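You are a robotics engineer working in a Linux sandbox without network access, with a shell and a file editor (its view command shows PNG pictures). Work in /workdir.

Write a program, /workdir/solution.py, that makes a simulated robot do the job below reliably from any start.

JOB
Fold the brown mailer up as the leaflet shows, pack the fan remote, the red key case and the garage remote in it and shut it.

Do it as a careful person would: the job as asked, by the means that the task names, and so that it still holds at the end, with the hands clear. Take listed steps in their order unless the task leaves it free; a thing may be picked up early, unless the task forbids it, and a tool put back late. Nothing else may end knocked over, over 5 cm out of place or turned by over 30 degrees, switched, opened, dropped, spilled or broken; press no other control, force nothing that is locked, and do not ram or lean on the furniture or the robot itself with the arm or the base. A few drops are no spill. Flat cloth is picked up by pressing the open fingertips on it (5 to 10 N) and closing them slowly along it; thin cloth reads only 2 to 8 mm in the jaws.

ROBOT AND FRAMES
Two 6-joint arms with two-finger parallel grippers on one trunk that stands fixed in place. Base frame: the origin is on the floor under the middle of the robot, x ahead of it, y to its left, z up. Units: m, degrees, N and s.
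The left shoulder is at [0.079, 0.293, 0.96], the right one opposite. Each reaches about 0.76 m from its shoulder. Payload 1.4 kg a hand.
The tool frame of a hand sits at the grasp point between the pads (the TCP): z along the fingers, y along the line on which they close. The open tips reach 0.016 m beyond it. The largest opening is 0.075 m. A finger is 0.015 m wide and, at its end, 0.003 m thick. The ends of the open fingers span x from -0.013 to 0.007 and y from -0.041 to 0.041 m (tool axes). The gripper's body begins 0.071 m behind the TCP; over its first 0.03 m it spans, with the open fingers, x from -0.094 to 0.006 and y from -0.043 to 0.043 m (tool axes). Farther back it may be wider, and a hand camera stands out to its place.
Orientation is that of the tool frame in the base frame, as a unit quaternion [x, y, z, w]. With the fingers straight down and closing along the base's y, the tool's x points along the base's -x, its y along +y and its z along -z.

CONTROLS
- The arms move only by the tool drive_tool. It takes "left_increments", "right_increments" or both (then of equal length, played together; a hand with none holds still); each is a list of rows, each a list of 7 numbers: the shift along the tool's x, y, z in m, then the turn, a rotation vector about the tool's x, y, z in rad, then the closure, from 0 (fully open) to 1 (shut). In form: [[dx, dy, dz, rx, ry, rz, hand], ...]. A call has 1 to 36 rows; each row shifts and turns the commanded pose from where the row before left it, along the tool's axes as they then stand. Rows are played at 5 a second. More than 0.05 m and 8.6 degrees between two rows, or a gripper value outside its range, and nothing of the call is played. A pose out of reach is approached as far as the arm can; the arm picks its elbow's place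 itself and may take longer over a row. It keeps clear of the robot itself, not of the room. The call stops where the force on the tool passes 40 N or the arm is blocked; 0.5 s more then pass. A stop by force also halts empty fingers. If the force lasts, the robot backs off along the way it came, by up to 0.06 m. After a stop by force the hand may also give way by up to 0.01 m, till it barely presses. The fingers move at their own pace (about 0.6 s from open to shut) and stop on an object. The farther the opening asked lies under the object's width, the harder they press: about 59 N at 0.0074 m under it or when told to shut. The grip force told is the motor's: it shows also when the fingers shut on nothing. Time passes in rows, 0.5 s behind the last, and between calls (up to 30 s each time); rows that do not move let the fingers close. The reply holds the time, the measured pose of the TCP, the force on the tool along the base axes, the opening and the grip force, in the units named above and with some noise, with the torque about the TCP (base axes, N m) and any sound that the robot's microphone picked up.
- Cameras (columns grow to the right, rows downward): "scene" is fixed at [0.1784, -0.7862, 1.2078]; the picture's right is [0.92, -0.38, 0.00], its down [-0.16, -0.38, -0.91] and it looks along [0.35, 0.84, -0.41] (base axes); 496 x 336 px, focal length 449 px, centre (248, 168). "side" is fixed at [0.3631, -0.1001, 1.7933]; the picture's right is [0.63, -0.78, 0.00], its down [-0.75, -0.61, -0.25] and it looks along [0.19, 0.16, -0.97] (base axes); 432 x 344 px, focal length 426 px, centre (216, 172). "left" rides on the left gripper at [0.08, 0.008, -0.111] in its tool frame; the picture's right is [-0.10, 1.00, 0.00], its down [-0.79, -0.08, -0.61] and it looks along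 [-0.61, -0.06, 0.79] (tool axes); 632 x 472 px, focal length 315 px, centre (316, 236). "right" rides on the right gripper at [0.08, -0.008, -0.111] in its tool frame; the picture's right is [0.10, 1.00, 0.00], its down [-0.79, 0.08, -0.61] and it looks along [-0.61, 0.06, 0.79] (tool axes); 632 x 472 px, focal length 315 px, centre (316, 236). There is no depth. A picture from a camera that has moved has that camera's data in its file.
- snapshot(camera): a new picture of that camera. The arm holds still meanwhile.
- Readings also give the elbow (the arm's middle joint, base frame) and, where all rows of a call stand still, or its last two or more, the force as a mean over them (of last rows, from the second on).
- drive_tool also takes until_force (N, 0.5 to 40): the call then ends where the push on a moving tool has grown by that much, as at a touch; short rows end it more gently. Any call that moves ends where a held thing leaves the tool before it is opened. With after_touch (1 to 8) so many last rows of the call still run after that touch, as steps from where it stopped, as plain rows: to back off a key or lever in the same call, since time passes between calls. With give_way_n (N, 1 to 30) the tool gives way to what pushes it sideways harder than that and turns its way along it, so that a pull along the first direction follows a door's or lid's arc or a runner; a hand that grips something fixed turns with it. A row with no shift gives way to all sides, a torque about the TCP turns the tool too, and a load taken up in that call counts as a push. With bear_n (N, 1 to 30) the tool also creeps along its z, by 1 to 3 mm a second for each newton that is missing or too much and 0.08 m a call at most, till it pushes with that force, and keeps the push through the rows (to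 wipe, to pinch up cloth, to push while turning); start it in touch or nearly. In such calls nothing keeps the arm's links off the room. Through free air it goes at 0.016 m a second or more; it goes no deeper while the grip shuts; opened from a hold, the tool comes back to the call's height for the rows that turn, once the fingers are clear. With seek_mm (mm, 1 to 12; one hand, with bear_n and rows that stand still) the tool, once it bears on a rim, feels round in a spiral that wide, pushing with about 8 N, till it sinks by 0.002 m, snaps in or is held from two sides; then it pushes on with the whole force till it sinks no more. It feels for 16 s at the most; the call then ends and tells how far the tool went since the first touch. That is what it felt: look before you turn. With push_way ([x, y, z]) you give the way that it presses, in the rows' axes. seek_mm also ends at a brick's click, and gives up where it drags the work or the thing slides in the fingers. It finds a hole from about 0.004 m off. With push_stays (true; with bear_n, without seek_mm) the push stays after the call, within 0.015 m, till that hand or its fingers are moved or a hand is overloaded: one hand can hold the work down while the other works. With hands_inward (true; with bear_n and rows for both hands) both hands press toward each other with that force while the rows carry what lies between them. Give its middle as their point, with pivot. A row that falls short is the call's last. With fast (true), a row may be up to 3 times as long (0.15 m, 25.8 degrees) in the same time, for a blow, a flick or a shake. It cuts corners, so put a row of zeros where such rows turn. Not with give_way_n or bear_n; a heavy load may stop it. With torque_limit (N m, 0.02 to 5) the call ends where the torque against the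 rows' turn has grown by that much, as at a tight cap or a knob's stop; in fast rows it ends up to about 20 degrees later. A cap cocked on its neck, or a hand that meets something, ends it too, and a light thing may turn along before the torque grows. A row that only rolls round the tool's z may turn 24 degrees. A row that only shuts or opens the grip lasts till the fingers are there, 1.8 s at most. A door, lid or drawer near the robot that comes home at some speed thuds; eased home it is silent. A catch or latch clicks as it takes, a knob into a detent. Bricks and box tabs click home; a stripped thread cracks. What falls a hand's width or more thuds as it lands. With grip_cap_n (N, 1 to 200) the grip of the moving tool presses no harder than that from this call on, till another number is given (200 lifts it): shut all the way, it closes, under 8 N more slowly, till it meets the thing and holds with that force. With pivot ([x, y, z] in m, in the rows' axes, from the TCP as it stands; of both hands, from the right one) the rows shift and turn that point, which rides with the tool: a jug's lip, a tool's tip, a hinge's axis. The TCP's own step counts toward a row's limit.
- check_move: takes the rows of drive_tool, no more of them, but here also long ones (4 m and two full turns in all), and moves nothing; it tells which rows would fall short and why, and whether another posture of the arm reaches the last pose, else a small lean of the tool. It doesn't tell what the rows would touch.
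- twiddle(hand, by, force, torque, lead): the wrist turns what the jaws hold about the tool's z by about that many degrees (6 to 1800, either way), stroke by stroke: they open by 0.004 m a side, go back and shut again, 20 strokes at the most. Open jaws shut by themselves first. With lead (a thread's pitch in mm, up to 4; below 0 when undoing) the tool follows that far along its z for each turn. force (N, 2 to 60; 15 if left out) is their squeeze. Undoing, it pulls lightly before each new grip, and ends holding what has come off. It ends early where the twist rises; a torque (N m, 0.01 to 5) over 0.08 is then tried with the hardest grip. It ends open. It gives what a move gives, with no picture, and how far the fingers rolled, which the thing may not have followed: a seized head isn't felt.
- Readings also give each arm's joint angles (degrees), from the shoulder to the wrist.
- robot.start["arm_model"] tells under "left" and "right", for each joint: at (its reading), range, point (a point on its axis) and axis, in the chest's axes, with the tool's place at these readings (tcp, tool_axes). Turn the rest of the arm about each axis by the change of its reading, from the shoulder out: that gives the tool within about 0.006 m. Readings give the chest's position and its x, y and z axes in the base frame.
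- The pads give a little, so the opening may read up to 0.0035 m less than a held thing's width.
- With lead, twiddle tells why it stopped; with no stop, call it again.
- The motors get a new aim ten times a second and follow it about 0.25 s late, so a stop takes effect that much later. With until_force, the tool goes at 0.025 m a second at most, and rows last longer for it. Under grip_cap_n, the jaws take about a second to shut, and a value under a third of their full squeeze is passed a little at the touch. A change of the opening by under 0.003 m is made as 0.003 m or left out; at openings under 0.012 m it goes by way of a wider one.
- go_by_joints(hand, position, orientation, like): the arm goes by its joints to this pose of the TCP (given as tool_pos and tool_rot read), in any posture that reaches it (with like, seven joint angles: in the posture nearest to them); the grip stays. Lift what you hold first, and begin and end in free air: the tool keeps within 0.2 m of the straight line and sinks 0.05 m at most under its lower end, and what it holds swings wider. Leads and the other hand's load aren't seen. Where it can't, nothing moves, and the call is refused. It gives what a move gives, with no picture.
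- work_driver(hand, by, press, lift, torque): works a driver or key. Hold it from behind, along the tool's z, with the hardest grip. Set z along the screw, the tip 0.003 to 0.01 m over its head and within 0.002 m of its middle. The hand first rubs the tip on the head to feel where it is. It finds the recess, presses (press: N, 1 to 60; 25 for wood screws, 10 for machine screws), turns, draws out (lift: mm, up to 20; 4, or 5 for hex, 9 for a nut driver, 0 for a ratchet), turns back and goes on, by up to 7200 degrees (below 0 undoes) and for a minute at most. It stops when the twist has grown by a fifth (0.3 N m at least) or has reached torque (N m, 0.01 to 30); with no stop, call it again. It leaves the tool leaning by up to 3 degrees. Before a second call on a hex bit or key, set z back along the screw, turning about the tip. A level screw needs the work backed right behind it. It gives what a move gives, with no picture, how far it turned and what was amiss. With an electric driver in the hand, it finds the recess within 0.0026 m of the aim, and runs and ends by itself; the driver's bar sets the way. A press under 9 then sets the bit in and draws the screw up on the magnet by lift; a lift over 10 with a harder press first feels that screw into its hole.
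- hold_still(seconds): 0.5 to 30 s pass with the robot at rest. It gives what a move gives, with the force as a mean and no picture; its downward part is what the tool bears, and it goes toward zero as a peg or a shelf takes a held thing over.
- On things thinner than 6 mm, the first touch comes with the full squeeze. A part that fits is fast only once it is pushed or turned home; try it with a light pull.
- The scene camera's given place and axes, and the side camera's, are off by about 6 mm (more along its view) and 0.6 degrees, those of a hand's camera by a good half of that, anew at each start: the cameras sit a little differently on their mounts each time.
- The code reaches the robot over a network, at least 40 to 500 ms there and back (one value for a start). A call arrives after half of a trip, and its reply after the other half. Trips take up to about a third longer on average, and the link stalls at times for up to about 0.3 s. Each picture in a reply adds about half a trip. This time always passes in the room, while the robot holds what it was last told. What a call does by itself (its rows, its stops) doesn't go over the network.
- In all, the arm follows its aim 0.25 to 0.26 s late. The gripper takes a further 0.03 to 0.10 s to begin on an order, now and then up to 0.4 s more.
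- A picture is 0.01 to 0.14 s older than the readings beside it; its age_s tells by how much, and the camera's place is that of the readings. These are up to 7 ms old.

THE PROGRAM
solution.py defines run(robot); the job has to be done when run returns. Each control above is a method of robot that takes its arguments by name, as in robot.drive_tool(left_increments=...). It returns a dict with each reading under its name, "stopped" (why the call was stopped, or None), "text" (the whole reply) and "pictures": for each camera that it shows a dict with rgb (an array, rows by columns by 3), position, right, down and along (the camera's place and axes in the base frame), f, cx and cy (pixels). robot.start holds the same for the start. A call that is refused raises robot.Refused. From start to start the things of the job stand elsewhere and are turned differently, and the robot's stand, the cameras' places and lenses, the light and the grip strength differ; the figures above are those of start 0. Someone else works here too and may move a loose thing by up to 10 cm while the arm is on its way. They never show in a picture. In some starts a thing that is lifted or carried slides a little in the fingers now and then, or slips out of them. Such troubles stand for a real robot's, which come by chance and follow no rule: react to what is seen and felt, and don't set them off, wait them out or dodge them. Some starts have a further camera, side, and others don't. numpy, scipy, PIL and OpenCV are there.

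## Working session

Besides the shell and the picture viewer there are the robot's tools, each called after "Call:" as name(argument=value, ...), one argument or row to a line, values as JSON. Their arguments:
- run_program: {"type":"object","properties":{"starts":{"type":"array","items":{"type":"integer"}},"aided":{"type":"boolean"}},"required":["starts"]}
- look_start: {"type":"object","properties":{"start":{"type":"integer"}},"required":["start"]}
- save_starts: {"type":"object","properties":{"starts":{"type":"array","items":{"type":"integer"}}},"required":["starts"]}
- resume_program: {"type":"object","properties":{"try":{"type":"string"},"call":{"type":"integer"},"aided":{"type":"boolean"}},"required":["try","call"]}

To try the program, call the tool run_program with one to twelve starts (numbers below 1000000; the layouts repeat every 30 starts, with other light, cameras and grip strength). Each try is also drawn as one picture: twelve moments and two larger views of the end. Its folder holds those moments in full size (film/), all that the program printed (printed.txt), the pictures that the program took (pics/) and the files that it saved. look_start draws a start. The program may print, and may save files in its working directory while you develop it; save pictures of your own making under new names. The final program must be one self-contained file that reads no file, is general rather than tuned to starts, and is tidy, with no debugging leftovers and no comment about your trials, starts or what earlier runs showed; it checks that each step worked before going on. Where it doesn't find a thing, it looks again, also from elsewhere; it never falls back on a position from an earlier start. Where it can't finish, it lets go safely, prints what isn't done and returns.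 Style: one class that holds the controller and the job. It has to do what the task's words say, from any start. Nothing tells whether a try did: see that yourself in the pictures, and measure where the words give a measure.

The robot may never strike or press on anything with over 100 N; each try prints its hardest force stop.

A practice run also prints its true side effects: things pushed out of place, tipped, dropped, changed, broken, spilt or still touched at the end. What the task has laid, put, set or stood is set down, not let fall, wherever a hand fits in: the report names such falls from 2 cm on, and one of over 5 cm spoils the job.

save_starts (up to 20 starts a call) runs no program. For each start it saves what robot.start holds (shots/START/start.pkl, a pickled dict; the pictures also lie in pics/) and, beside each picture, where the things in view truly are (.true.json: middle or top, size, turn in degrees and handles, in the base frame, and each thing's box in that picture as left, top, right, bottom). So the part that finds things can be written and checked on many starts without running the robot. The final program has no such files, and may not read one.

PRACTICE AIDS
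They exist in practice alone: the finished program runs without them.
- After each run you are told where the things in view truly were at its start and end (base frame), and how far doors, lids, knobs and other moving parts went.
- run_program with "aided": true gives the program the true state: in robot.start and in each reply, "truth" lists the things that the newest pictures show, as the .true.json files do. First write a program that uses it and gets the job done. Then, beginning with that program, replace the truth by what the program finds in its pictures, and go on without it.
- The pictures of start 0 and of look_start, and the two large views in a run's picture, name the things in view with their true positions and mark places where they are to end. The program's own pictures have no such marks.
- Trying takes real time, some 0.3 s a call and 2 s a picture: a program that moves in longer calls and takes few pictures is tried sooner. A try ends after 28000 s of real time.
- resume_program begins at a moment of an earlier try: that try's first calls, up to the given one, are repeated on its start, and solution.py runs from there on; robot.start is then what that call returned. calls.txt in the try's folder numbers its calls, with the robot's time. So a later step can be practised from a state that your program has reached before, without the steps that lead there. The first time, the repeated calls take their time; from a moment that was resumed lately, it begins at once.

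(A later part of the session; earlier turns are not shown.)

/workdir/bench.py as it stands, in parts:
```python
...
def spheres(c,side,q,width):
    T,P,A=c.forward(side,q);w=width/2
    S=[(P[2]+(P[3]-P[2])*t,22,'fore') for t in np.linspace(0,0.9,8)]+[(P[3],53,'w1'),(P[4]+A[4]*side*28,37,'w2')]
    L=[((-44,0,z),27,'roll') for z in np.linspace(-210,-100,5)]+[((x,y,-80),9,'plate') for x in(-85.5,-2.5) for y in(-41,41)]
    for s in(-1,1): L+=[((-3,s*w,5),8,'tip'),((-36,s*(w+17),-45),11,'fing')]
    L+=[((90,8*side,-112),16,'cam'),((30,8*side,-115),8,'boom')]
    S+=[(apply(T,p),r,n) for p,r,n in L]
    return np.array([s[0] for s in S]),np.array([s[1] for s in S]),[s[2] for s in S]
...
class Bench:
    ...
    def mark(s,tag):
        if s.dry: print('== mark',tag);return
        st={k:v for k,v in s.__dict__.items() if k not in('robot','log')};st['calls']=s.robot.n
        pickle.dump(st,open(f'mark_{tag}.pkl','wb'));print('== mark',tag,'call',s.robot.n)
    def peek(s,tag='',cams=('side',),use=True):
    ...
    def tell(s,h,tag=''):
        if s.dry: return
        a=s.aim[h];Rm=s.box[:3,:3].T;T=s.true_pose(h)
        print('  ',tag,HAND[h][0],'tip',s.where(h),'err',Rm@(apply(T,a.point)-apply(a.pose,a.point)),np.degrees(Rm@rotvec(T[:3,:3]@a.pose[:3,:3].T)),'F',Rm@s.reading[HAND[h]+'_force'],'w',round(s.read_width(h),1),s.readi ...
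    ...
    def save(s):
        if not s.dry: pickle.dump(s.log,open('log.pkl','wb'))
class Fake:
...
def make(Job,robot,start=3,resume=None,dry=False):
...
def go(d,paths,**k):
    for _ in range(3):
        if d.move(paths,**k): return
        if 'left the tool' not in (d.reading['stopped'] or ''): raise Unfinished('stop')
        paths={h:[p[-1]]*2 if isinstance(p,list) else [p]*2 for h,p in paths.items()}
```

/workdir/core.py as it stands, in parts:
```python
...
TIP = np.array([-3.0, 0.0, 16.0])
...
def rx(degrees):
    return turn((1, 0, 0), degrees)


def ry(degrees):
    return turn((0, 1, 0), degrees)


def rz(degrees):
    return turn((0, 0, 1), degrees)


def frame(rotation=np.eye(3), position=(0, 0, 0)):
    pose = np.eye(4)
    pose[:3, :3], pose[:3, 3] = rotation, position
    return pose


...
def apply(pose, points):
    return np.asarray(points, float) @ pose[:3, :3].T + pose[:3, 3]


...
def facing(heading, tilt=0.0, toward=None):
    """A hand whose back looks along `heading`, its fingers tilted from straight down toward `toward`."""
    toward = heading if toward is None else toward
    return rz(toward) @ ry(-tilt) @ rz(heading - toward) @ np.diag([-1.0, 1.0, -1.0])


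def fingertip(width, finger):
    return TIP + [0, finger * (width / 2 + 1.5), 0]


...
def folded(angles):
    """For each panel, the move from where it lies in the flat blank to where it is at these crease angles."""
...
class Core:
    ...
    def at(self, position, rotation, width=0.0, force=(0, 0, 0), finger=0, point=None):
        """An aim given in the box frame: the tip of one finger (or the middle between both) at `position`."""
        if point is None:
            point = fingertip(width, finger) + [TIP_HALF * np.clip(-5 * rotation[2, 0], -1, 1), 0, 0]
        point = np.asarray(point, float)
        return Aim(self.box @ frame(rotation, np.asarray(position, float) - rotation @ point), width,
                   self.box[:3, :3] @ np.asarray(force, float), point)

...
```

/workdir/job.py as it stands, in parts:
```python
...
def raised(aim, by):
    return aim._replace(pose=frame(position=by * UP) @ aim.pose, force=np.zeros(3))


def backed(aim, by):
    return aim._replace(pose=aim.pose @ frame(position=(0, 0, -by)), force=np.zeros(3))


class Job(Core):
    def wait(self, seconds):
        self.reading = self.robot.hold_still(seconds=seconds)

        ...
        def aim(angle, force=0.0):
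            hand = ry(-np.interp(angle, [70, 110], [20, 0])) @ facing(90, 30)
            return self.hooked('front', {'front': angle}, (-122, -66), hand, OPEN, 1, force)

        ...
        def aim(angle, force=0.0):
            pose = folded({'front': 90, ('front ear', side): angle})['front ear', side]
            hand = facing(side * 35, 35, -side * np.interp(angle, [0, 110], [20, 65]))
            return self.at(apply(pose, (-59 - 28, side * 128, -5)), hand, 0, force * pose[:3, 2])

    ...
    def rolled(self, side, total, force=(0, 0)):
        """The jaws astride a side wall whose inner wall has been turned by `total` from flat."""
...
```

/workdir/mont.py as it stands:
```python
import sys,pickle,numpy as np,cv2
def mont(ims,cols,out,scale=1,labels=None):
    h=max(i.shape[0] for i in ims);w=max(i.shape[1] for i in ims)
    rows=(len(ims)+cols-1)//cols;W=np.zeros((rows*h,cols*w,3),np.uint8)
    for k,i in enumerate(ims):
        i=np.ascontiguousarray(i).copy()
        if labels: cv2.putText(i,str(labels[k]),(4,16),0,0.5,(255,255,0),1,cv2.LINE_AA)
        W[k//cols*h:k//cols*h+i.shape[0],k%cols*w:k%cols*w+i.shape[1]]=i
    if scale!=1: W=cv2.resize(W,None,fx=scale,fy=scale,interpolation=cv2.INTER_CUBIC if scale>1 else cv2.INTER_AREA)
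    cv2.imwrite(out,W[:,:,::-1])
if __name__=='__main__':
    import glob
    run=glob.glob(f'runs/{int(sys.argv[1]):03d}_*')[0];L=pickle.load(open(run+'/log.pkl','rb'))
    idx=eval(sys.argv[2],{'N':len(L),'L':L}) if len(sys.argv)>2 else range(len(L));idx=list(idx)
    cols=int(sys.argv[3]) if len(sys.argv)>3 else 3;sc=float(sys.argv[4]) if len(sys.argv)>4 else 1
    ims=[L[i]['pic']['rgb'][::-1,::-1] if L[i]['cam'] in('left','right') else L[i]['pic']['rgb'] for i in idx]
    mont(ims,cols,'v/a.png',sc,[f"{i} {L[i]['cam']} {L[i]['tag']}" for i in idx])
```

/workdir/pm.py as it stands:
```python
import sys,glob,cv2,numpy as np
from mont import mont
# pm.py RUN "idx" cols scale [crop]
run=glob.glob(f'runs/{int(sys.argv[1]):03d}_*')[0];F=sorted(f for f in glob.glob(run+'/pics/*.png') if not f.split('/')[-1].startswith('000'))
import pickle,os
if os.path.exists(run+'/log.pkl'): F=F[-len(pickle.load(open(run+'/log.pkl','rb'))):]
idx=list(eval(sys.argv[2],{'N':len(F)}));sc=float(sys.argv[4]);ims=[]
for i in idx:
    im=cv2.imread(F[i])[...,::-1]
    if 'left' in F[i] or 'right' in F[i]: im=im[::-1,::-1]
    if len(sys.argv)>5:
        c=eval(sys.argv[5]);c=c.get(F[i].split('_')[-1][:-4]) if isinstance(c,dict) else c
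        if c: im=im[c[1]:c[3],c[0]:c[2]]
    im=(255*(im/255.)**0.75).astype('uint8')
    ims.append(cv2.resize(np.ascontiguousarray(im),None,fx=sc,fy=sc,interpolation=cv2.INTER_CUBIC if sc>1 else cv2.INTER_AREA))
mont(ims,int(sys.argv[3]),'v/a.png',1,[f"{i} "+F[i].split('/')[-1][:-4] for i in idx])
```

Call:
resume_program(
  try="032_start3",
  call=184,
  aided=true,
)

```text
start 3: the program crashed; ended at 400 s after 34 calls; force stops 1, the hardest at 40 N; side effects: parcel is still touched; parcel front is still touched; parcel right inner is still touched; picture: runs/038_start3/film.png
truly, at the start (base frame, m): brown mailer middle [0.422, -0.046, 0.741], turned -88.0 degrees; fan remote middle [0.529, 0.18, 0.748], turned -78.0 degrees; brown mailer inside top [0.426, -0.046, 0.743], turned -88.0 degrees; red key case middle [0.342, -0.4, 0.748], turned 69.0 degrees; garage remote middle [0.316, 0.246, 0.748], turned 164.0 degrees; brown mailer right front ear middle [0.337, -0.165, 0.741], turned to -0.0 degrees (shut 90.0, open 0.0); brown mailer front wall middle [0.332, -0.049, 0.741], turned to 0.0 degrees (shut 90.0, open 0.0); brown mailer left front ear middle [0.328, 0.067, 0.741], turned to -0.0 degrees (shut 90.0, open 0.0); brown mailer right outer wall middle [0.427, -0.171, 0.741], turned to -0.0 degrees (shut 90.0, open 0.0); brown mailer right wall top middle [0.428, -0.206, 0.741], turned to 0.0 degrees (shut 90.0, open 0.0); brown mailer left wall top middle [0.416, 0.114, 0.741], turned to 0.0 degrees (shut 90.0, open 0.0); brown mailer left outer wall middle [0.417, 0.079, 0.741], turned to -0.0 degrees (shut 90.0, open 0.0); brown mailer left inner wall middle [0.415, 0.148, 0.741], turned to 0.0 degrees (shut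 90.0, open 0.0); brown mailer right inner wall middle [0.429, -0.24, 0.741], turned to 0.0 degrees (shut 90.0, open 0.0); brown mailer right back ear middle [0.515, -0.159, 0.741], turned to 0.0 degrees (shut 90.0, open 0.0); brown mailer back wall middle [0.513, -0.042, 0.741], turned to -0.0 degrees (shut 90.0, open 0.0)
truly, at the end (base frame, m): brown mailer middle [0.428, -0.035, 0.742], turned -87.0 degrees; fan remote middle [0.531, 0.181, 0.748], turned -78.0 degrees; brown mailer inside top [0.432, -0.035, 0.743], turned -87.0 degrees; red key case middle [0.342, -0.4, 0.748], turned 69.0 degrees; garage remote middle [0.316, 0.246, 0.748], turned 164.0 degrees; brown mailer right outer wall middle [0.433, -0.128, 0.773], turned to 90.5 degrees (shut 90.0, open 0.0); brown mailer right front ear middle [0.399, -0.126, 0.773], turned to 90.0 degrees (shut 90.0, open 0.0); brown mailer right inner wall middle [0.432, -0.121, 0.777], turned to 121.9 degrees (shut 90.0, open 0.0); brown mailer right wall top middle [0.433, -0.124, 0.806], turned to 55.5 degrees (shut 90.0, open 0.0); brown mailer front wall middle [0.368, -0.038, 0.773], turned to 87.8 degrees (shut 90.0, open 0.0); brown mailer left front ear middle [0.363, 0.079, 0.772], turned to 0.2 degrees (shut 90.0, open 0.0); brown mailer left outer wall middle [0.422, 0.09, 0.742], turned to 0.0 degrees (shut 90.0, open 0.0); brown mailer right back ear middle [0.52, -0.147, 0.755], turned to 3.4 degrees (shut 90.0, open 0.0); brown mailer left wall top middle [0.421, 0.125, 0.742], turned to -0.0 degrees (shut 90.0, open 0.0); brown mailer back wall middle [0.516, -0.031, 0.754], turned to 23.6 degrees (shut 90.0, open 0.0); brown mailer left inner wall middle [0.419, 0.159, 0.742], turned to -0.0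 degrees (shut 90.0, open 0.0)
truly, parts that move: brown mailer right front ear turns from 90 (shut) to 0 (open) degrees: -0 at the start, -0 to 90.1 on the way, 90 at the end; brown mailer front wall turns from 90 (shut) to 0 (open) degrees: 0 at the start, 0 to 88.2 on the way, 87.8 at the end; brown mailer left front ear turns from 90 (shut) to 0 (open) degrees: -0 at the start, -0 to 0.2 on the way, 0.2 at the end; brown mailer right outer wall turns from 90 (shut) to 0 (open) degrees: -0 at the start, -0 to 90.5 on the way, 90.5 at the end; brown mailer right wall top turns from 90 (shut) to 0 (open) degrees: 0 at the start, -0.2 to 58.5 on the way, 55.5 at the end; brown mailer left wall top turns from 90 (shut) to 0 (open) degrees: 0 at the start, 0 to 0 on the way, -0 at the end; brown mailer left outer wall turns from 90 (shut) to 0 (open) degrees: -0 at the start, -0 to -0 on the way, 0 at the end; brown mailer left inner wall turns from 90 (shut) to 0 (open) degrees: 0 at the start, 0 to 0 on the way, -0 at the end
w 45.9 3.4
  [3] 10N t 363.7 FW88 BW24 RFE90 RBE3 RO90 RT15 RI48 | ([0.428, -0.034, 0.741], 3.0, 0)
    r tip [  3.5 -81.2  69.9] err [3.5 0.5 4.4] [ 0.6 -0.9  0.5] F [-0.2 -5.  15.8] w 45.9 3.8
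  [4] 15N t 368.1 FW88 BW24 RFE90 RBE3 RO90 RT14 RI59 | ([0.428, -0.034, 0.741], 3.0, 0)
    r tip [  2.1 -80.4  62.6] err [ 2.1  1.3 -2.1] [-0.2 -0.1  0.2] F [-0.3 -5.6 21. ] w 46.2 7.2
  [5] 20N t 372.4 FW88 BW24 RFE90 RBE3 RO90 RT15 RI91 | ([0.428, -0.034, 0.741], 3.0, 0)
    r tip [  0.7 -79.8  60.7] err [ 0.7  1.9 -3.1] [-0.2  0.3  0.3] F [-0.5 -5.9 23.6] w 46.6 9.1
  [6] 25N t 376.8 FW88 BW24 RFE90 RBE3 RO90 RT16 RI92 | ([0.428, -0.034, 0.741], 3.0, 0)
    r tip [ -0.6 -79.5  56.7] err [-0.6  2.2 -6.3] [-0.3  0.8  0.3] F [ 0.8 -7.9 27. ] w 47.0 10.2
  [7] 30N t 381.1 FW88 BW24 RFE90 RBE3 RO90 RT17 RI92 | ([0.428, -0.034, 0.741], 3.0, 0)
  [9] pressed t 385.3 FW88 BW24 RFE90 RBE3 RO90 RT17 RI92 | ([0.428, -0.034, 0.741], 3.0, 0)
  [10] off t 389.4 FW88 BW24 RFE90 RBE3 RO90 RT7 RI57 | ([0.428, -0.034, 0.742], 3.0, 0)
== mark creased call 211
    r tip [ -1.  -77.1  25.6] err [-1.   6.2  2.8] [1.  0.6 0.5] F [-0.9 -1.1  4.3] w 18.5 13.5
  [11] 270 t 394.0 FW88 BW24 RFE90 RBE3 RO90 RT34 RI132 | ([0.428, -0.034, 0.741], 3.0, 0)
    r tip [ -1.1 -83.3  23.6] err [-1.1  0.   0.8] [-0.6  0.7  0.2] F [-3.2 -2.6  5.6] w 8.5 22.0
  [12] shut t 396.0 FW88 BW24 RFE90 RBE3 RO90 RT56 RI124 | ([0.428, -0.034, 0.741], 3.0, 0)
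    r tip [ -5.2 -83.1  19.3] err [-5.2  0.2 -3.5] [-0.7  1.5  0.4] F [ 0.4 -0.1 18.5] w 8.5 21.6
  [13] press t 398.8 FW88 BW24 RFE90 RBE3 RO90 RT58 RI121 | ([0.428, -0.034, 0.741], 3.0, 0)
  STOP 218 stopped in row 2 (right hand): the force on the tool passed its limit at 40 N (the readings are from after the stop); the commanded pose is now the measured one
Traceback (most recent call last):
  File "solution.py", line 6, in run
    try: job(d)
         ~~~^^^
  File "solution.py", line 26, in job
    go(d,{-1:[k._replace(width=60)]*7});d.peek('free',('side','scene'))
    ~~^^^^^^^^^^^^^^^^^^^^^^^^^^^^^^^^^
  File "/workdir/bench.py", line 140, in go
    if 'left the tool' not in (d.reading['stopped'] or ''): raise Unfinished('stop')
                                                            ^^^^^^^^^^^^^^^^^^^^^^^^
core.Unfinished: stop
```

```bash
cd /workdir && head -8 runs/038_start3/printed.txt | cut -c1-160; python3 pm.py 38 "[1,9]" 2 4 "{'scene':(180,130,310,240)}"
```

```text
    r tip [  3.4 -82.1  81.9] err [ 3.4 -0.4 10.9] [ 1.1 -1.8  1.1] F [-1.8 -4.2  7.1] w 45.1 1.0
  [1] on t 354.3 FW88 BW24 RFE90 RBE3 RO90 RT8 RI36 | ([0.428, -0.034, 0.741], 3.0, 0)
    r tip [  3.8 -81.8  78.6] err [ 3.8 -0.1 11.5] [ 1.4 -2.   0.9] F [-1.5 -5.9  8.8] w 45.1 1.7
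  [2] 5N t 359.4 FW88 BW24 RFE90 RBE3 RO90 RT9 RI39 | ([0.428, -0.034, 0.741], 3.0, 0)
    r tip [  3.7 -81.7  73.3] err [ 3.7 -0.   7. ] [ 0.8 -1.4  0.6] F [ 0.  -5.4 12.7] w 45.9 3.4
  [3] 10N t 363.7 FW88 BW24 RFE90 RBE3 RO90 RT15 RI48 | ([0.428, -0.034, 0.741], 3.0, 0)
    r tip [  3.5 -81.2  69.9] err [3.5 0.5 4.4] [ 0.6 -0.9  0.5] F [-0.2 -5.  15.8] w 45.9 3.8
  [4] 15N t 368.1 FW88 BW24 RFE90 RBE3 RO90 RT14 RI59 | ([0.428, -0.034, 0.741], 3.0, 0)
```

View /workdir/v/a.png

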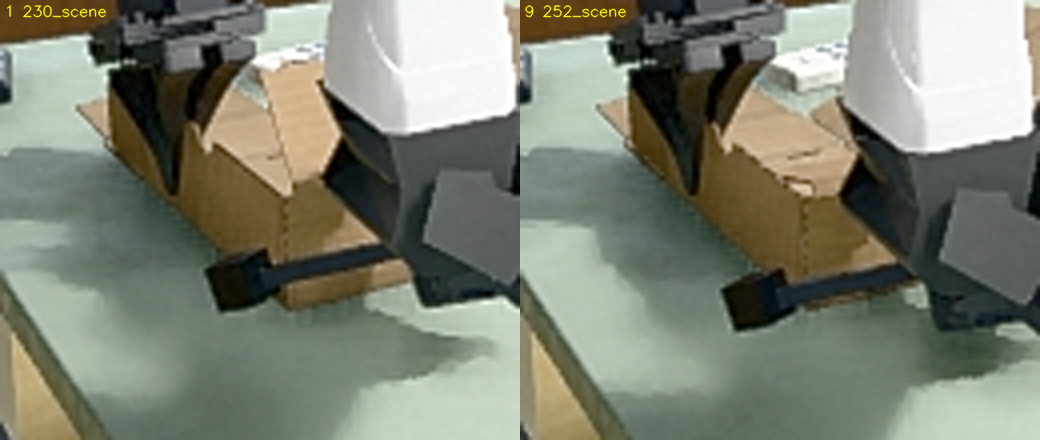

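```bash
cd /workdir && cat > solution.py <<'E'
import sys; sys.path.insert(0,'/workdir')
from bench import *
from job import *
def run(robot,dry=False):
    d=make(Job,robot,3,resume=(32,'rolled'),dry=dry)
    try: job(d)
    finally: d.save()
def job(d):
    s=-1
    k=d.rolled(-1,270,(0,3))._replace(width=0)
    go(d,{-1:[k]*3},grip_cap_n=25);d.wait(4);d.peek('hard')
    go(d,{-1:[raised(d.aim[-1],0)._replace(width=20)]*5})
    go(d,{-1:[d.rolled(-1,c) for c in (240,180,120)]+[backed(d.rolled(-1,120),60)]});d.peek('free');d.mark('free')
    def tip(outer,top,tilt,F=0,a=0,off=0):
        p=apply(folded({('outer',s):outer,('top',s):top})['top',s],(12,s*163.2,0));H=facing(90,tilt)
        return d.at(p-off*H[:,2],H,40,(0,-s*F*np.sin(np.radians(a)),-F*np.cos(np.radians(a))),point=TIP)
    go(d,{-1:[tip(45,29,65,off=40),tip(45,29,65,off=8)]},grip_cap_n=200)
    go(d,{-1:[tip(50,29,65,1,60),tip(70,29,55,2,70),tip(90,29,45,4,70)]},step=5,swing=3);d.tell(-1);d.peek('on',('side','scene'));d.mark('on')
    try:
      for f,a,t in ((6,50,33),(10,40,38),(15,35,45),(20,30,55),(25,25,65),(30,22,75),(35,20,85)):
        go(d,{-1:tip(90,t,max(20,70-t),f,a,-f/6)});d.wait(2);d.tell(-1);d.peek(f'{f}N')
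    except Unfinished: pass
    d.wait(3);d.peek('pressed',('side','scene'))
    go(d,{-1:[tip(90,45,30,4,70),tip(50,45,50,off=15)]});d.peek('off');d.mark('creased')
if __name__=='__main__': run(Fake(),True)
E
python3 solution.py | grep -E "HANDS|UNREACH|LIMIT|PLATF|TABLE|Err" | cut -c1-60
```

```text
  WARN 204 touch l FW -1 fing+1; LIMIT -1 ('right', 5)
```

Call:
resume_program(
  try="032_start3",
  call=199,
  aided=true,
)

```text
start 3: the program ran to its end; ended at 407 s after 25 calls; force stops 0; side effects: parcel front is still touched; parcel right side is still touched; picture: runs/039_start3/film.png
truly, at the start (base frame, m): brown mailer middle [0.422, -0.046, 0.741], turned -88.0 degrees; fan remote middle [0.529, 0.18, 0.748], turned -78.0 degrees; brown mailer inside top [0.426, -0.046, 0.743], turned -88.0 degrees; red key case middle [0.342, -0.4, 0.748], turned 69.0 degrees; garage remote middle [0.316, 0.246, 0.748], turned 164.0 degrees; brown mailer right front ear middle [0.337, -0.165, 0.741], turned to -0.0 degrees (shut 90.0, open 0.0); brown mailer front wall middle [0.332, -0.049, 0.741], turned to 0.0 degrees (shut 90.0, open 0.0); brown mailer left front ear middle [0.328, 0.067, 0.741], turned to -0.0 degrees (shut 90.0, open 0.0); brown mailer right outer wall middle [0.427, -0.171, 0.741], turned to -0.0 degrees (shut 90.0, open 0.0); brown mailer right wall top middle [0.428, -0.206, 0.741], turned to 0.0 degrees (shut 90.0, open 0.0); brown mailer left wall top middle [0.416, 0.114, 0.741], turned to 0.0 degrees (shut 90.0, open 0.0); brown mailer left outer wall middle [0.417, 0.079, 0.741], turned to -0.0 degrees (shut 90.0, open 0.0); brown mailer left inner wall middle [0.415, 0.148, 0.741], turned to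 0.0 degrees (shut 90.0, open 0.0); brown mailer right inner wall middle [0.429, -0.24, 0.741], turned to 0.0 degrees (shut 90.0, open 0.0); brown mailer right back ear middle [0.515, -0.159, 0.741], turned to 0.0 degrees (shut 90.0, open 0.0); brown mailer back wall middle [0.513, -0.042, 0.741], turned to -0.0 degrees (shut 90.0, open 0.0)
truly, at the end (base frame, m): brown mailer middle [0.427, -0.035, 0.741], turned -87.0 degrees; fan remote middle [0.531, 0.181, 0.748], turned -78.0 degrees; brown mailer inside top [0.431, -0.034, 0.743], turned -87.0 degrees; red key case middle [0.342, -0.4, 0.748], turned 69.0 degrees; garage remote middle [0.316, 0.246, 0.748], turned 164.0 degrees; brown mailer right outer wall middle [0.432, -0.141, 0.77], turned to 65.3 degrees (shut 90.0, open 0.0); brown mailer right wall top middle [0.433, -0.154, 0.802], turned to 33.9 degrees (shut 90.0, open 0.0); brown mailer front wall middle [0.367, -0.038, 0.773], turned to 87.8 degrees (shut 90.0, open 0.0); brown mailer right front ear middle [0.398, -0.128, 0.773], turned to 86.9 degrees (shut 90.0, open 0.0); brown mailer right inner wall middle [0.432, -0.122, 0.809], turned to 75.0 degrees (shut 90.0, open 0.0); brown mailer left front ear middle [0.362, 0.079, 0.772], turned to 0.2 degrees (shut 90.0, open 0.0); brown mailer right back ear middle [0.519, -0.147, 0.755], turned to 3.4 degrees (shut 90.0, open 0.0); brown mailer left outer wall middle [0.422, 0.09, 0.742], turned to 0.0 degrees (shut 90.0, open 0.0); brown mailer left wall top middle [0.42, 0.125, 0.742], turned to -0.0 degrees (shut 90.0, open 0.0); brown mailer back wall middle [0.515, -0.031, 0.754], turned to 23.6 degrees (shut 90.0, open 0.0); brown mailer left inner wall middle [0.418, 0.159, 0.742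], turned to -0.0 degrees (shut 90.0, open 0.0)
truly, parts that move: brown mailer right front ear turns from 90 (shut) to 0 (open) degrees: -0 at the start, -0 to 94.3 on the way, 86.9 at the end; brown mailer front wall turns from 90 (shut) to 0 (open) degrees: 0 at the start, 0 to 87.8 on the way, 87.8 at the end; brown mailer left front ear turns from 90 (shut) to 0 (open) degrees: -0 at the start, -0 to 0.2 on the way, 0.2 at the end; brown mailer right outer wall turns from 90 (shut) to 0 (open) degrees: -0 at the start, -0 to 90.6 on the way, 65.3 at the end; brown mailer right wall top turns from 90 (shut) to 0 (open) degrees: 0 at the start, 0 to 60.1 on the way, 33.9 at the end; brown mailer left wall top turns from 90 (shut) to 0 (open) degrees: 0 at the start, 0 to 0 on the way, -0 at the end; brown mailer left outer wall turns from 90 (shut) to 0 (open) degrees: -0 at the start, -0 to -0 on the way, 0 at the end; brown mailer left inner wall turns from 90 (shut) to 0 (open) degrees: 0 at the start, 0 to 0 on the way, -0 at the end
  [0] hard t 371.4 FW88 BW24 RFE90 RBE3 RO90 RT57 RI122 | ([0.428, -0.034, 0.741], 3.0, 0)
  [1] free t 376.9 FW88 BW24 RFE85 RBE3 RO52 RT31 RI75 | ([0.427, -0.035, 0.742], 3.0, 0)
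== mark free call 205
  WARN 206 LIMIT -1 ('right', 5)
    r tip [  8.3 -90.9  68.8] err [-3.7  0.3 -2.6] [ 0.6  1.5 -0.5] F [-0.6 -4.   0.5] w 41.1 0.0
  [3] on t 385.1 FW88 BW24 RFE90 RBE3 RO90 RT33 RI75 | ([0.427, -0.035, 0.741], 3.0, 0)
== mark on call 209
    r tip [  8.3 -90.2  68.6] err [-3.7 -0.1 -1.8] [ 0.3  1.7 -0.5] F [ 1.1 -5.3  2. ] w 41.1 0.1
  [4] 6N t 389.8 FW88 BW24 RFE90 RBE3 RO90 RT39 RI75 | ([0.427, -0.035, 0.741], 3.0, 0)
    r tip [  7.9 -88.6  67.4] err [-4.1  0.6 -2.1] [ 0.7  1.7 -0.5] F [-0.4 -7.4  7.4] w 41.1 0.1
  [5] 10N t 394.2 FW88 BW24 RFE90 RBE3 RO90 RT48 RI75 | ([0.427, -0.035, 0.741], 3.0, 0)
    r tip [  7.8 -86.8  65.6] err [-4.2  1.5 -2.7] [ 1.1  1.6 -0.8] F [-3.9 -8.9 12.2] w 41.1 0.0
  [6] 15N t 398.5 FW88 BW24 RFE91 RBE3 RO91 RT57 RI75 | ([0.427, -0.035, 0.741], 3.0, 0)
  ! 219 right hand out of reach, approached as far as the arm can: row 2 (row 2: the arm would meet the other arm; short by 0.009 m and 2.0 degrees)
  [8] pressed t 403.8 FW88 BW24 RFE94 RBE3 RO91 RT60 RI75 | ([0.427, -0.035, 0.741], 3.0, 0)
  [9] off t 406.6 FW88 BW24 RFE87 RBE3 RO65 RT34 RI75 | ([0.427, -0.035, 0.741], 3.0, 0)
== mark creased call 224
```

```bash
cd /workdir && python3 - <<'E'
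s=open('bench.py').read()
s=s.replace("[((x,y,-80),9,'plate') for x in(-85.5,-2.5) for y in(-41,41)]","[((x,y,-80),9,'plate') for x in np.linspace(-85.5,-2.5,5) for y in np.linspace(-41,41,5)]")
open('bench.py','w').write(s)
E
cat > solution.py <<'E'
import sys; sys.path.insert(0,'/workdir')
from bench import *
from job import *
def run(robot,dry=False):
    d=make(Job,robot,3,resume=(39,'free'),dry=dry)
    try: job(d)
    finally: d.save()
def job(d):
    s=-1
    go(d,{1:[raised(d.aim[1],2)]*2});a=d.aim[1];go(d,{1:[a._replace(width=40)]*6})
    H=facing(-90,45)
    go(d,{1:[d.at((-66,60,20),H,40),d.at((-59,62,20),H,20),d.at((-59,62,20),H,0),d.at((-59,62,20),H,0),d.at((-59,62,20),H,0)]},step=6);go(d,{1:d.at((-59,62,20),H,0,(0,0,-8))});d.peek('L')
    def tip(outer,top,tilt,F=0,a=0,off=0,pitch=0):
        p=apply(folded({('outer',s):outer,('top',s):top})['top',s],(32,s*163.2,0));H=ry(-pitch)@rz(-7)@facing(90,tilt)
        return d.at(p-off*H[:,2],H,70,(0,-s*F*np.sin(np.radians(a)),-F*np.cos(np.radians(a))),point=fingertip(70,-1))
    go(d,{-1:[tip(45,29,55,off=40),tip(45,29,55,off=8)]},grip_cap_n=200)
    go(d,{-1:[tip(50,29,55,1,60),tip(70,29,50,2,70),tip(90,29,45,4,70)]},step=5,swing=3);d.tell(-1);d.peek('on');d.mark('on')
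    try:
      for f,a,t,vt,p in ((10,40,45,35,0),(15,30,55,22,2),(18,25,65,10,6),(20,20,70,0,12),(22,15,75,-3,20),(26,12,85,-3,20),(30,10,90,-3,20)):
        go(d,{-1:tip(90,t,vt,f,a,-f/6,p)},swing=3);d.wait(1);d.tell(-1);d.peek(f'{f}N')
    except Unfinished: pass
    d.wait(3);d.peek('pressed',('side','scene','right'))
    go(d,{-1:[tip(90,80,-3,2,70,0,20),tip(90,80,-3,0,70,60,20)]});d.peek('off',('side','scene'));d.mark('creased')
if __name__=='__main__': run(Fake(),True)
E
python3 solution.py | grep -E "HANDS|UNREACH|LIMIT|PLATF|TABLE|Err" | cut -c1-160
```

```text
(no output)
```

Call:
resume_program(
  try="039_start3",
  call=205,
  aided=true,
)

```text
start 3: the program ran to its end; ended at 425 s after 31 calls; force stops 1, the hardest at 40 N; side effects: parcel front is still touched; picture: runs/040_start3/film.png
truly, at the start (base frame, m): brown mailer middle [0.422, -0.046, 0.741], turned -88.0 degrees; fan remote middle [0.529, 0.18, 0.748], turned -78.0 degrees; brown mailer inside top [0.426, -0.046, 0.743], turned -88.0 degrees; red key case middle [0.342, -0.4, 0.748], turned 69.0 degrees; garage remote middle [0.316, 0.246, 0.748], turned 164.0 degrees; brown mailer right front ear middle [0.337, -0.165, 0.741], turned to -0.0 degrees (shut 90.0, open 0.0); brown mailer front wall middle [0.332, -0.049, 0.741], turned to 0.0 degrees (shut 90.0, open 0.0); brown mailer left front ear middle [0.328, 0.067, 0.741], turned to -0.0 degrees (shut 90.0, open 0.0); brown mailer right outer wall middle [0.427, -0.171, 0.741], turned to -0.0 degrees (shut 90.0, open 0.0); brown mailer right wall top middle [0.428, -0.206, 0.741], turned to 0.0 degrees (shut 90.0, open 0.0); brown mailer left wall top middle [0.416, 0.114, 0.741], turned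 to 0.0 degrees (shut 90.0, open 0.0); brown mailer left outer wall middle [0.417, 0.079, 0.741], turned to -0.0 degrees (shut 90.0, open 0.0); brown mailer left inner wall middle [0.415, 0.148, 0.741], turned to 0.0 degrees (shut 90.0, open 0.0); brown mailer right inner wall middle [0.429, -0.24, 0.741], turned to 0.0 degrees (shut 90.0, open 0.0); brown mailer right back ear middle [0.515, -0.159, 0.741], turned to 0.0 degrees (shut 90.0, open 0.0); brown mailer back wall middle [0.513, -0.042, 0.741], turned to -0.0 degrees (shut 90.0, open 0.0)
truly, at the end (base frame, m): brown mailer middle [0.427, -0.025, 0.742], turned -86.0 degrees; fan remote middle [0.533, 0.181, 0.748], turned -79.0 degrees; brown mailer inside top [0.431, -0.025, 0.743], turned -86.0 degrees; red key case middle [0.342, -0.4, 0.748], turned 69.0 degrees; garage remote middle [0.316, 0.246, 0.748], turned 164.0 degrees; brown mailer left front ear middle [0.36, 0.087, 0.772], turned to 0.2 degrees (shut 90.0, open 0.0); brown mailer right inner wall middle [0.433, -0.126, 0.804], turned to 66.6 degrees (shut 90.0, open 0.0); brown mailer front wall middle [0.368, -0.029, 0.773], turned to 89.7 degrees (shut 90.0, open 0.0); brown mailer left outer wall middle [0.419, 0.1, 0.742], turned to 0.0 degrees (shut 90.0, open 0.0); brown mailer right front ear middle [0.4, -0.119, 0.772], turned to 86.6 degrees (shut 90.0, open 0.0); brown mailer right wall top middle [0.435, -0.157, 0.794], turned to 50.4 degrees (shut 90.0, open 0.0); brown mailer right outer wall middle [0.434, -0.138, 0.766], turned to 51.8 degrees (shut 90.0, open 0.0); brown mailer left wall top middle [0.416, 0.134, 0.742], turned to -0.0 degrees (shut 90.0, open 0.0); brown mailer left inner wall middle [0.414, 0.168,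 0.742], turned to -0.0 degrees (shut 90.0, open 0.0); brown mailer left back ear middle [0.506, 0.096, 0.754], turned to -0.0 degrees (shut 90.0, open 0.0); brown mailer right back ear middle [0.52, -0.136, 0.755], turned to 3.4 degrees (shut 90.0, open 0.0)
truly, parts that move: brown mailer right front ear turns from 90 (shut) to 0 (open) degrees: -0 at the start, -0 to 97.4 on the way, 86.6 at the end; brown mailer front wall turns from 90 (shut) to 0 (open) degrees: 0 at the start, 0 to 90.3 on the way, 89.7 at the end; brown mailer left front ear turns from 90 (shut) to 0 (open) degrees: -0 at the start, -0 to 0.2 on the way, 0.2 at the end; brown mailer right outer wall turns from 90 (shut) to 0 (open) degrees: -0 at the start, -0 to 90.7 on the way, 51.8 at the end; brown mailer right wall top turns from 90 (shut) to 0 (open) degrees: 0 at the start, 0 to 90.5 on the way, 50.4 at the end; brown mailer left wall top turns from 90 (shut) to 0 (open) degrees: 0 at the start, 0 to 0 on the way, -0 at the end; brown mailer left outer wall turns from 90 (shut) to 0 (open) degrees: -0 at the start, -0 to -0 on the way, 0 at the end; brown mailer left inner wall turns from 90 (shut) to 0 (open) degrees: 0 at the start, 0 to 0 on the way, -0 at the end
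  [0] L t 387.1 FW90 RFE86 RBE3 RO48 RT31 RI75 | ([0.425, -0.03, 0.743], 3.0, 1)
    r tip [ 31.  -89.7  72.5] err [-1.   1.5  1.2] [1.  0.4 0.5] F [ 0.5 -5.3  1.2] w 68.4 0.1
  [1] on t 395.8 FW90 RFE90 RBE3 RO90 RT40 RI75 | ([0.425, -0.025, 0.741], 4.0, 0)
== mark on call 213
    r tip [ 29.1 -90.7  68.3] err [-3.1 -2.3 -0.9] [0.2 1.3 0.4] F [-0.6 -9.4  9.5] w 71.0 0.1
  [2] 10N t 400.0 FW90 RFE90 RBE3 RO90 RT54 RI75 | ([0.424, -0.025, 0.741], 4.0, 0)
    r tip [ 29.4 -87.6  68.2] err [-2.8 -0.1  0.7] [1.1 1.5 0.8] F [  1.4 -10.4  14.8] w 70.7 0.1
  [3] 15N t 404.0 FW90 BW24 RFE95 RBE3 RO91 RT65 RI74 | ([0.424, -0.025, 0.741], 4.0, 0)
    r tip [ 29.3 -84.8  70.1] err [-3.1  2.3  4.1] [1.  2.  1.8] F [ 1.8 -9.1 20.9] w 70.7 0.0
  [4] 18N t 407.9 FW90 BW24 RFE97 RBE3 RO91 RT78 RI73 | ([0.424, -0.025, 0.741], 4.0, 0)
    r tip [ 28.3 -82.8  74.2] err [-4.4  4.4  9.1] [0.7 2.6 3. ] F [ 0.2 -7.9 27.2] w 70.7 0.0
  [5] 20N t 411.7 FW90 BW24 RFE95 RBE3 RO91 RT88 RI73 | ([0.424, -0.025, 0.741], 4.0, 0)
    r tip [ 22.3 -84.   76.6] err [-10.9   3.2  12.2] [-0.1  3.8  3.7] F [ 1.8 -4.2 30.8] w 70.3 0.0
  [6] 22N t 415.2 FW90 RFE90 RBE3 RO90 RT90 RI72 | ([0.424, -0.025, 0.741], 4.0, 0)
  STOP 229 stopped in row 2 (right hand): the force on the tool passed its limit at 40 N (the readings are from after the stop); the commanded pose is now the measured one
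  [9] pressed t 420.8 FW90 RFE89 RBE3 RO87 RT69 RI68 | ([0.427, -0.025, 0.742], 4.0, 0)
  [11] off t 423.8 FW90 RFE87 RBE3 RO52 RT50 RI67 | ([0.427, -0.025, 0.742], 4.0, 0)
== mark creased call 236
```

```bash
cd /workdir && cat > solution.py <<'E'
import sys; sys.path.insert(0,'/workdir')
from bench import *
from job import *
def run(robot,dry=False):
    d=make(Job,robot,3,resume=(40,'creased'),dry=dry)
    try: job(d)
    finally: d.save()
def job(d):
    s=-1
    def tip(outer,top,tilt,F=0,a=0,off=0,pitch=0,yaw=14):
        p=apply(folded({('outer',s):outer,('top',s):top})['top',s],(32,s*162.2,0));H=ry(-pitch)@rz(-yaw)@facing(90,tilt)
        return d.at(p-off*H[:,2],H,70,(0,-s*F*np.sin(np.radians(a)),-F*np.cos(np.radians(a))),point=fingertip(70,-1))
    go(d,{-1:[tip(45,50,50,off=40,yaw=0),tip(45,50,50,off=8,yaw=0)]},grip_cap_n=200)
    go(d,{-1:[tip(50,50,50,1,60,yaw=0),tip(70,50,40,2,70,yaw=5),tip(90,50,25,5,50,yaw=12)]},step=5,swing=3);d.tell(-1);d.peek('on')
    try:
      for f,a,t,vt,p,y in ((10,30,60,10,3,14),(12,25,65,0,10,14),(14,20,70,-3,20,14),(14,20,70,-3,22,10),(16,20,75,-3,22,7),(19,15,80,-3,22,6),(22,12,85,-3,22,5),(25,10,90,-3,22,5)):
        go(d,{-1:tip(90,t,vt,f,a,-f/6,p,y)},swing=3);d.wait(1);d.tell(-1);d.peek(f'{f}N')
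    except Unfinished: pass
    d.wait(3);d.peek('pressed',('side','scene','right'))
    go(d,{-1:[tip(90,80,-3,2,70,0,20,12),tip(90,80,-3,0,70,60,20,12)]});d.peek('off',('side','scene'));d.mark('forked')
if __name__=='__main__': run(Fake(),True)
E
python3 solution.py | grep -E "HANDS|UNREACH|LIMIT|PLATF|TABLE|Err" | cut -c1-160
```

```text
  WARN 243 touch l FW -1 fing-1; touch l LFE -0 fing-1; touch r RI -1 fing+1; HANDS 15 ('plate', 'plate')
```

Call:
resume_program(
  try="040_start3",
  call=236,
  aided=true,
)

```text
start 3: the program crashed; ended at 464 s after 30 calls; force stops 2, the hardest at 43 N; side effects: parcel front is still touched; parcel right roll is still touched; picture: runs/041_start3/film.png
truly, at the start (base frame, m): brown mailer middle [0.422, -0.046, 0.741], turned -88.0 degrees; fan remote middle [0.529, 0.18, 0.748], turned -78.0 degrees; brown mailer inside top [0.426, -0.046, 0.743], turned -88.0 degrees; red key case middle [0.342, -0.4, 0.748], turned 69.0 degrees; garage remote middle [0.316, 0.246, 0.748], turned 164.0 degrees; brown mailer right front ear middle [0.337, -0.165, 0.741], turned to -0.0 degrees (shut 90.0, open 0.0); brown mailer front wall middle [0.332, -0.049, 0.741], turned to 0.0 degrees (shut 90.0, open 0.0); brown mailer left front ear middle [0.328, 0.067, 0.741], turned to -0.0 degrees (shut 90.0, open 0.0); brown mailer right outer wall middle [0.427, -0.171, 0.741], turned to -0.0 degrees (shut 90.0, open 0.0); brown mailer right wall top middle [0.428, -0.206, 0.741], turned to 0.0 degrees (shut 90.0, open 0.0); brown mailer left wall top middle [0.416, 0.114, 0.741], turned to 0.0 degrees (shut 90.0, open 0.0); brown mailer left outer wall middle [0.417, 0.079, 0.741], turned to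 -0.0 degrees (shut 90.0, open 0.0); brown mailer left inner wall middle [0.415, 0.148, 0.741], turned to 0.0 degrees (shut 90.0, open 0.0); brown mailer right inner wall middle [0.429, -0.24, 0.741], turned to 0.0 degrees (shut 90.0, open 0.0); brown mailer right back ear middle [0.515, -0.159, 0.741], turned to 0.0 degrees (shut 90.0, open 0.0); brown mailer back wall middle [0.513, -0.042, 0.741], turned to -0.0 degrees (shut 90.0, open 0.0)
truly, at the end (base frame, m): brown mailer middle [0.428, -0.017, 0.741], turned -86.0 degrees; fan remote middle [0.533, 0.181, 0.748], turned -79.0 degrees; brown mailer inside top [0.432, -0.017, 0.743], turned -86.0 degrees; red key case middle [0.342, -0.4, 0.748], turned 69.0 degrees; garage remote middle [0.316, 0.246, 0.748], turned 164.0 degrees; brown mailer right wall top middle [0.435, -0.128, 0.804], turned to 58.5 degrees (shut 90.0, open 0.0); brown mailer left front ear middle [0.362, 0.095, 0.772], turned to 0.2 degrees (shut 90.0, open 0.0); brown mailer right inner wall middle [0.433, -0.096, 0.802], turned to 57.6 degrees (shut 90.0, open 0.0); brown mailer right outer wall middle [0.435, -0.121, 0.772], turned to 71.1 degrees (shut 90.0, open 0.0); brown mailer right front ear middle [0.401, -0.11, 0.772], turned to 88.3 degrees (shut 90.0, open 0.0); brown mailer front wall middle [0.369, -0.021, 0.773], turned to 90.2 degrees (shut 90.0, open 0.0); brown mailer left outer wall middle [0.421, 0.108, 0.742], turned to 0.0 degrees (shut 90.0, open 0.0); brown mailer left wall top middle [0.418, 0.142, 0.742], turned to -0.0 degrees (shut 90.0, open 0.0); brown mailer right back ear middle [0.521, -0.128, 0.755], turned to 3.4 degrees (shut 90.0, open 0.0); brown mailer left inner wall middle [0.416, 0.177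, 0.742], turned to -0.0 degrees (shut 90.0, open 0.0); brown mailer left back ear middle [0.507, 0.104, 0.754], turned to -0.0 degrees (shut 90.0, open 0.0)
truly, parts that move: brown mailer right front ear turns from 90 (shut) to 0 (open) degrees: -0 at the start, -0 to 110.1 on the way, 88.3 at the end; brown mailer front wall turns from 90 (shut) to 0 (open) degrees: 0 at the start, 0 to 90.3 on the way, 90.2 at the end; brown mailer left front ear turns from 90 (shut) to 0 (open) degrees: -0 at the start, -0 to 0.2 on the way, 0.2 at the end; brown mailer right outer wall turns from 90 (shut) to 0 (open) degrees: -0 at the start, -0 to 91 on the way, 71.1 at the end; brown mailer right wall top turns from 90 (shut) to 0 (open) degrees: 0 at the start, 0 to 90.5 on the way, 58.5 at the end; brown mailer left wall top turns from 90 (shut) to 0 (open) degrees: 0 at the start, 0 to 0 on the way, -0 at the end; brown mailer left outer wall turns from 90 (shut) to 0 (open) degrees: -0 at the start, -0 to -0 on the way, 0 at the end; brown mailer left inner wall turns from 90 (shut) to 0 (open) degrees: 0 at the start, 0 to 0 on the way, -0 at the end
2N t 439.3 FW90 RFE110 RBE3 RO91 RT61 RI63 | ([0.429, -0.018, 0.742], 4.0, 0)
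  WARN 246 HANDS 8 ('plate', 'plate')
    r tip [  13.1 -116.7   68.8] err [-19.7 -28.4   3. ] [-5.3  5.8  1. ] F [  4.6 -11.8  24.4] w 69.9 0.0
  [3] 14N t 443.1 FW90 RFE110 RBE3 RO91 RT65 RI58 | ([0.428, -0.018, 0.742], 4.0, 0)
  WARN 249 HANDS 11 ('plate', 'plate')
    r tip [  15.6 -111.2   72.1] err [-17.2 -22.9   6.2] [-5.   5.   1.1] F [  2.4 -11.6  27. ] w 69.9 0.1
  [4] 14N t 446.4 FW90 RFE110 RBE3 RO91 RT65 RI58 | ([0.428, -0.018, 0.742], 4.0, 0)
    r tip [  16.7 -106.9   71.2] err [-16.3 -18.8   6.1] [-4.6  5.   1.4] F [  3.2 -10.2  29. ] w 70.3 0.0
  [5] 16N t 449.8 FW90 RFE110 RBE3 RO91 RT65 RI58 | ([0.428, -0.018, 0.742], 4.0, 0)
    r tip [  13.3 -107.5   65.2] err [-19.8 -19.6   1. ] [-4.7  5.8  1.4] F [ 3.  -9.6 32. ] w 69.9 0.0
  [6] 19N t 453.1 FW90 RFE109 RBE3 RO91 RT65 RI58 | ([0.428, -0.018, 0.742], 4.0, 0)
    r tip [  12.7 -105.6   63.8] err [-20.6 -18.    0.6] [-4.5  6.   1.5] F [ 3.8 -9.2 33.4] w 69.9 0.0
  [7] 22N t 456.5 FW90 RFE109 RBE3 RO91 RT66 RI58 | ([0.428, -0.018, 0.742], 4.0, 0)
  ! 261 right hand out of reach, approached as far as the arm can: row 1 (row 1: the arm would meet the other arm; short by 0.006 m and 1.0 degrees)
  [10] pressed t 461.6 FW90 BW24 RFE109 RBE3 RO91 RT66 RI58 | ([0.428, -0.018, 0.742], 4.0, 0)
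  WARN 266 HANDS 10 ('plate', 'plate')
  STOP 266 stopped in row 2 (right hand): the force on the tool passed its limit at 43 N (the readings are from after the stop); the commanded pose is now the measured one
  ! 266 right hand out of reach, approached as far as the arm can: row 2 (row 2: the arm would meet the other arm; short by 0.019 m and 4.0 degrees)
Traceback (most recent call last):
  File "solution.py", line 6, in run
    try: job(d)
         ~~~^^^
  File "solution.py", line 20, in job
    go(d,{-1:[tip(90,80,-3,2,70,0,20,12),tip(90,80,-3,0,70,60,20,12)]});d.peek('off',('side','scene'));d.mark('forked')
    ~~^^^^^^^^^^^^^^^^^^^^^^^^^^^^^^^^^^^^^^^^^^^^^^^^^^^^^^^^^^^^^^^^^
  File "/workdir/bench.py", line 140, in go
    if 'left the tool' not in (d.reading['stopped'] or ''): raise Unfinished('stop')
                                                            ^^^^^^^^^^^^^^^^^^^^^^^^
core.Unfinished: stop
```

```bash
cd /workdir && cat > solution.py <<'E'
import sys; sys.path.insert(0,'/workdir')
from bench import *
from job import *
def run(robot,dry=False):
    d=make(Job,robot,3,resume=(40,'creased'),dry=dry)
    try: job(d)
    finally: d.save()
def job(d):
    s=-1
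    k=d.rolled(-1,180)._replace(width=62)
    far=k._replace(pose=frame(position=(0,-55,30))@k.pose)
    go(d,{-1:[raised(d.aim[-1],30),raised(far,30),far,k._replace(pose=frame(position=(0,-45,0))@k.pose),k._replace(pose=frame(position=(0,-20,3))@k.pose),k]},grip_cap_n=12);d.peek('180')
    go(d,{-1:[d.rolled(-1,c,(1,2)) for c in np.linspace(200,265,6)]},step=8,swing=5);d.tell(-1);d.peek('265')
    def sq(lean,down,out=0,z=22): return d.at((0,-84.5,z),rx(lean)@facing(0,25),0,(0,-out,-down),1)
    go(d,{-1:[sq(0,2)]*4});d.tell(-1);d.peek('shut');d.mark('shut')
    try:
      for lean,down,out in ((0,10,0),(-4,12,2),(-8,15,4),(-12,20,6),(-16,25,8)):
        go(d,{-1:[sq(lean,down,out,22-down/5)]*2},swing=2);d.wait(1);d.tell(-1);d.peek(f'{lean} {down}')
      d.mark('leant')
      for cap in (20,30):
        go(d,{-1:[sq(-16,25,8,17)._replace(width=5)]*2+[sq(-16,25,8,17)]*2},grip_cap_n=cap);d.wait(1);d.tell(-1);d.peek(f'cap {cap}')
    except Unfinished: pass
    go(d,{-1:[sq(0,0)]*2});go(d,{-1:[sq(0,0)._replace(width=60)]*7});d.peek('free',('side','scene'))
if __name__=='__main__': run(Fake(),True)
E
python3 solution.py | grep -E "HANDS|UNREACH|LIMIT|PLATF|TABLE|Err" | cut -c1-160
```

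```text
(no output)
```

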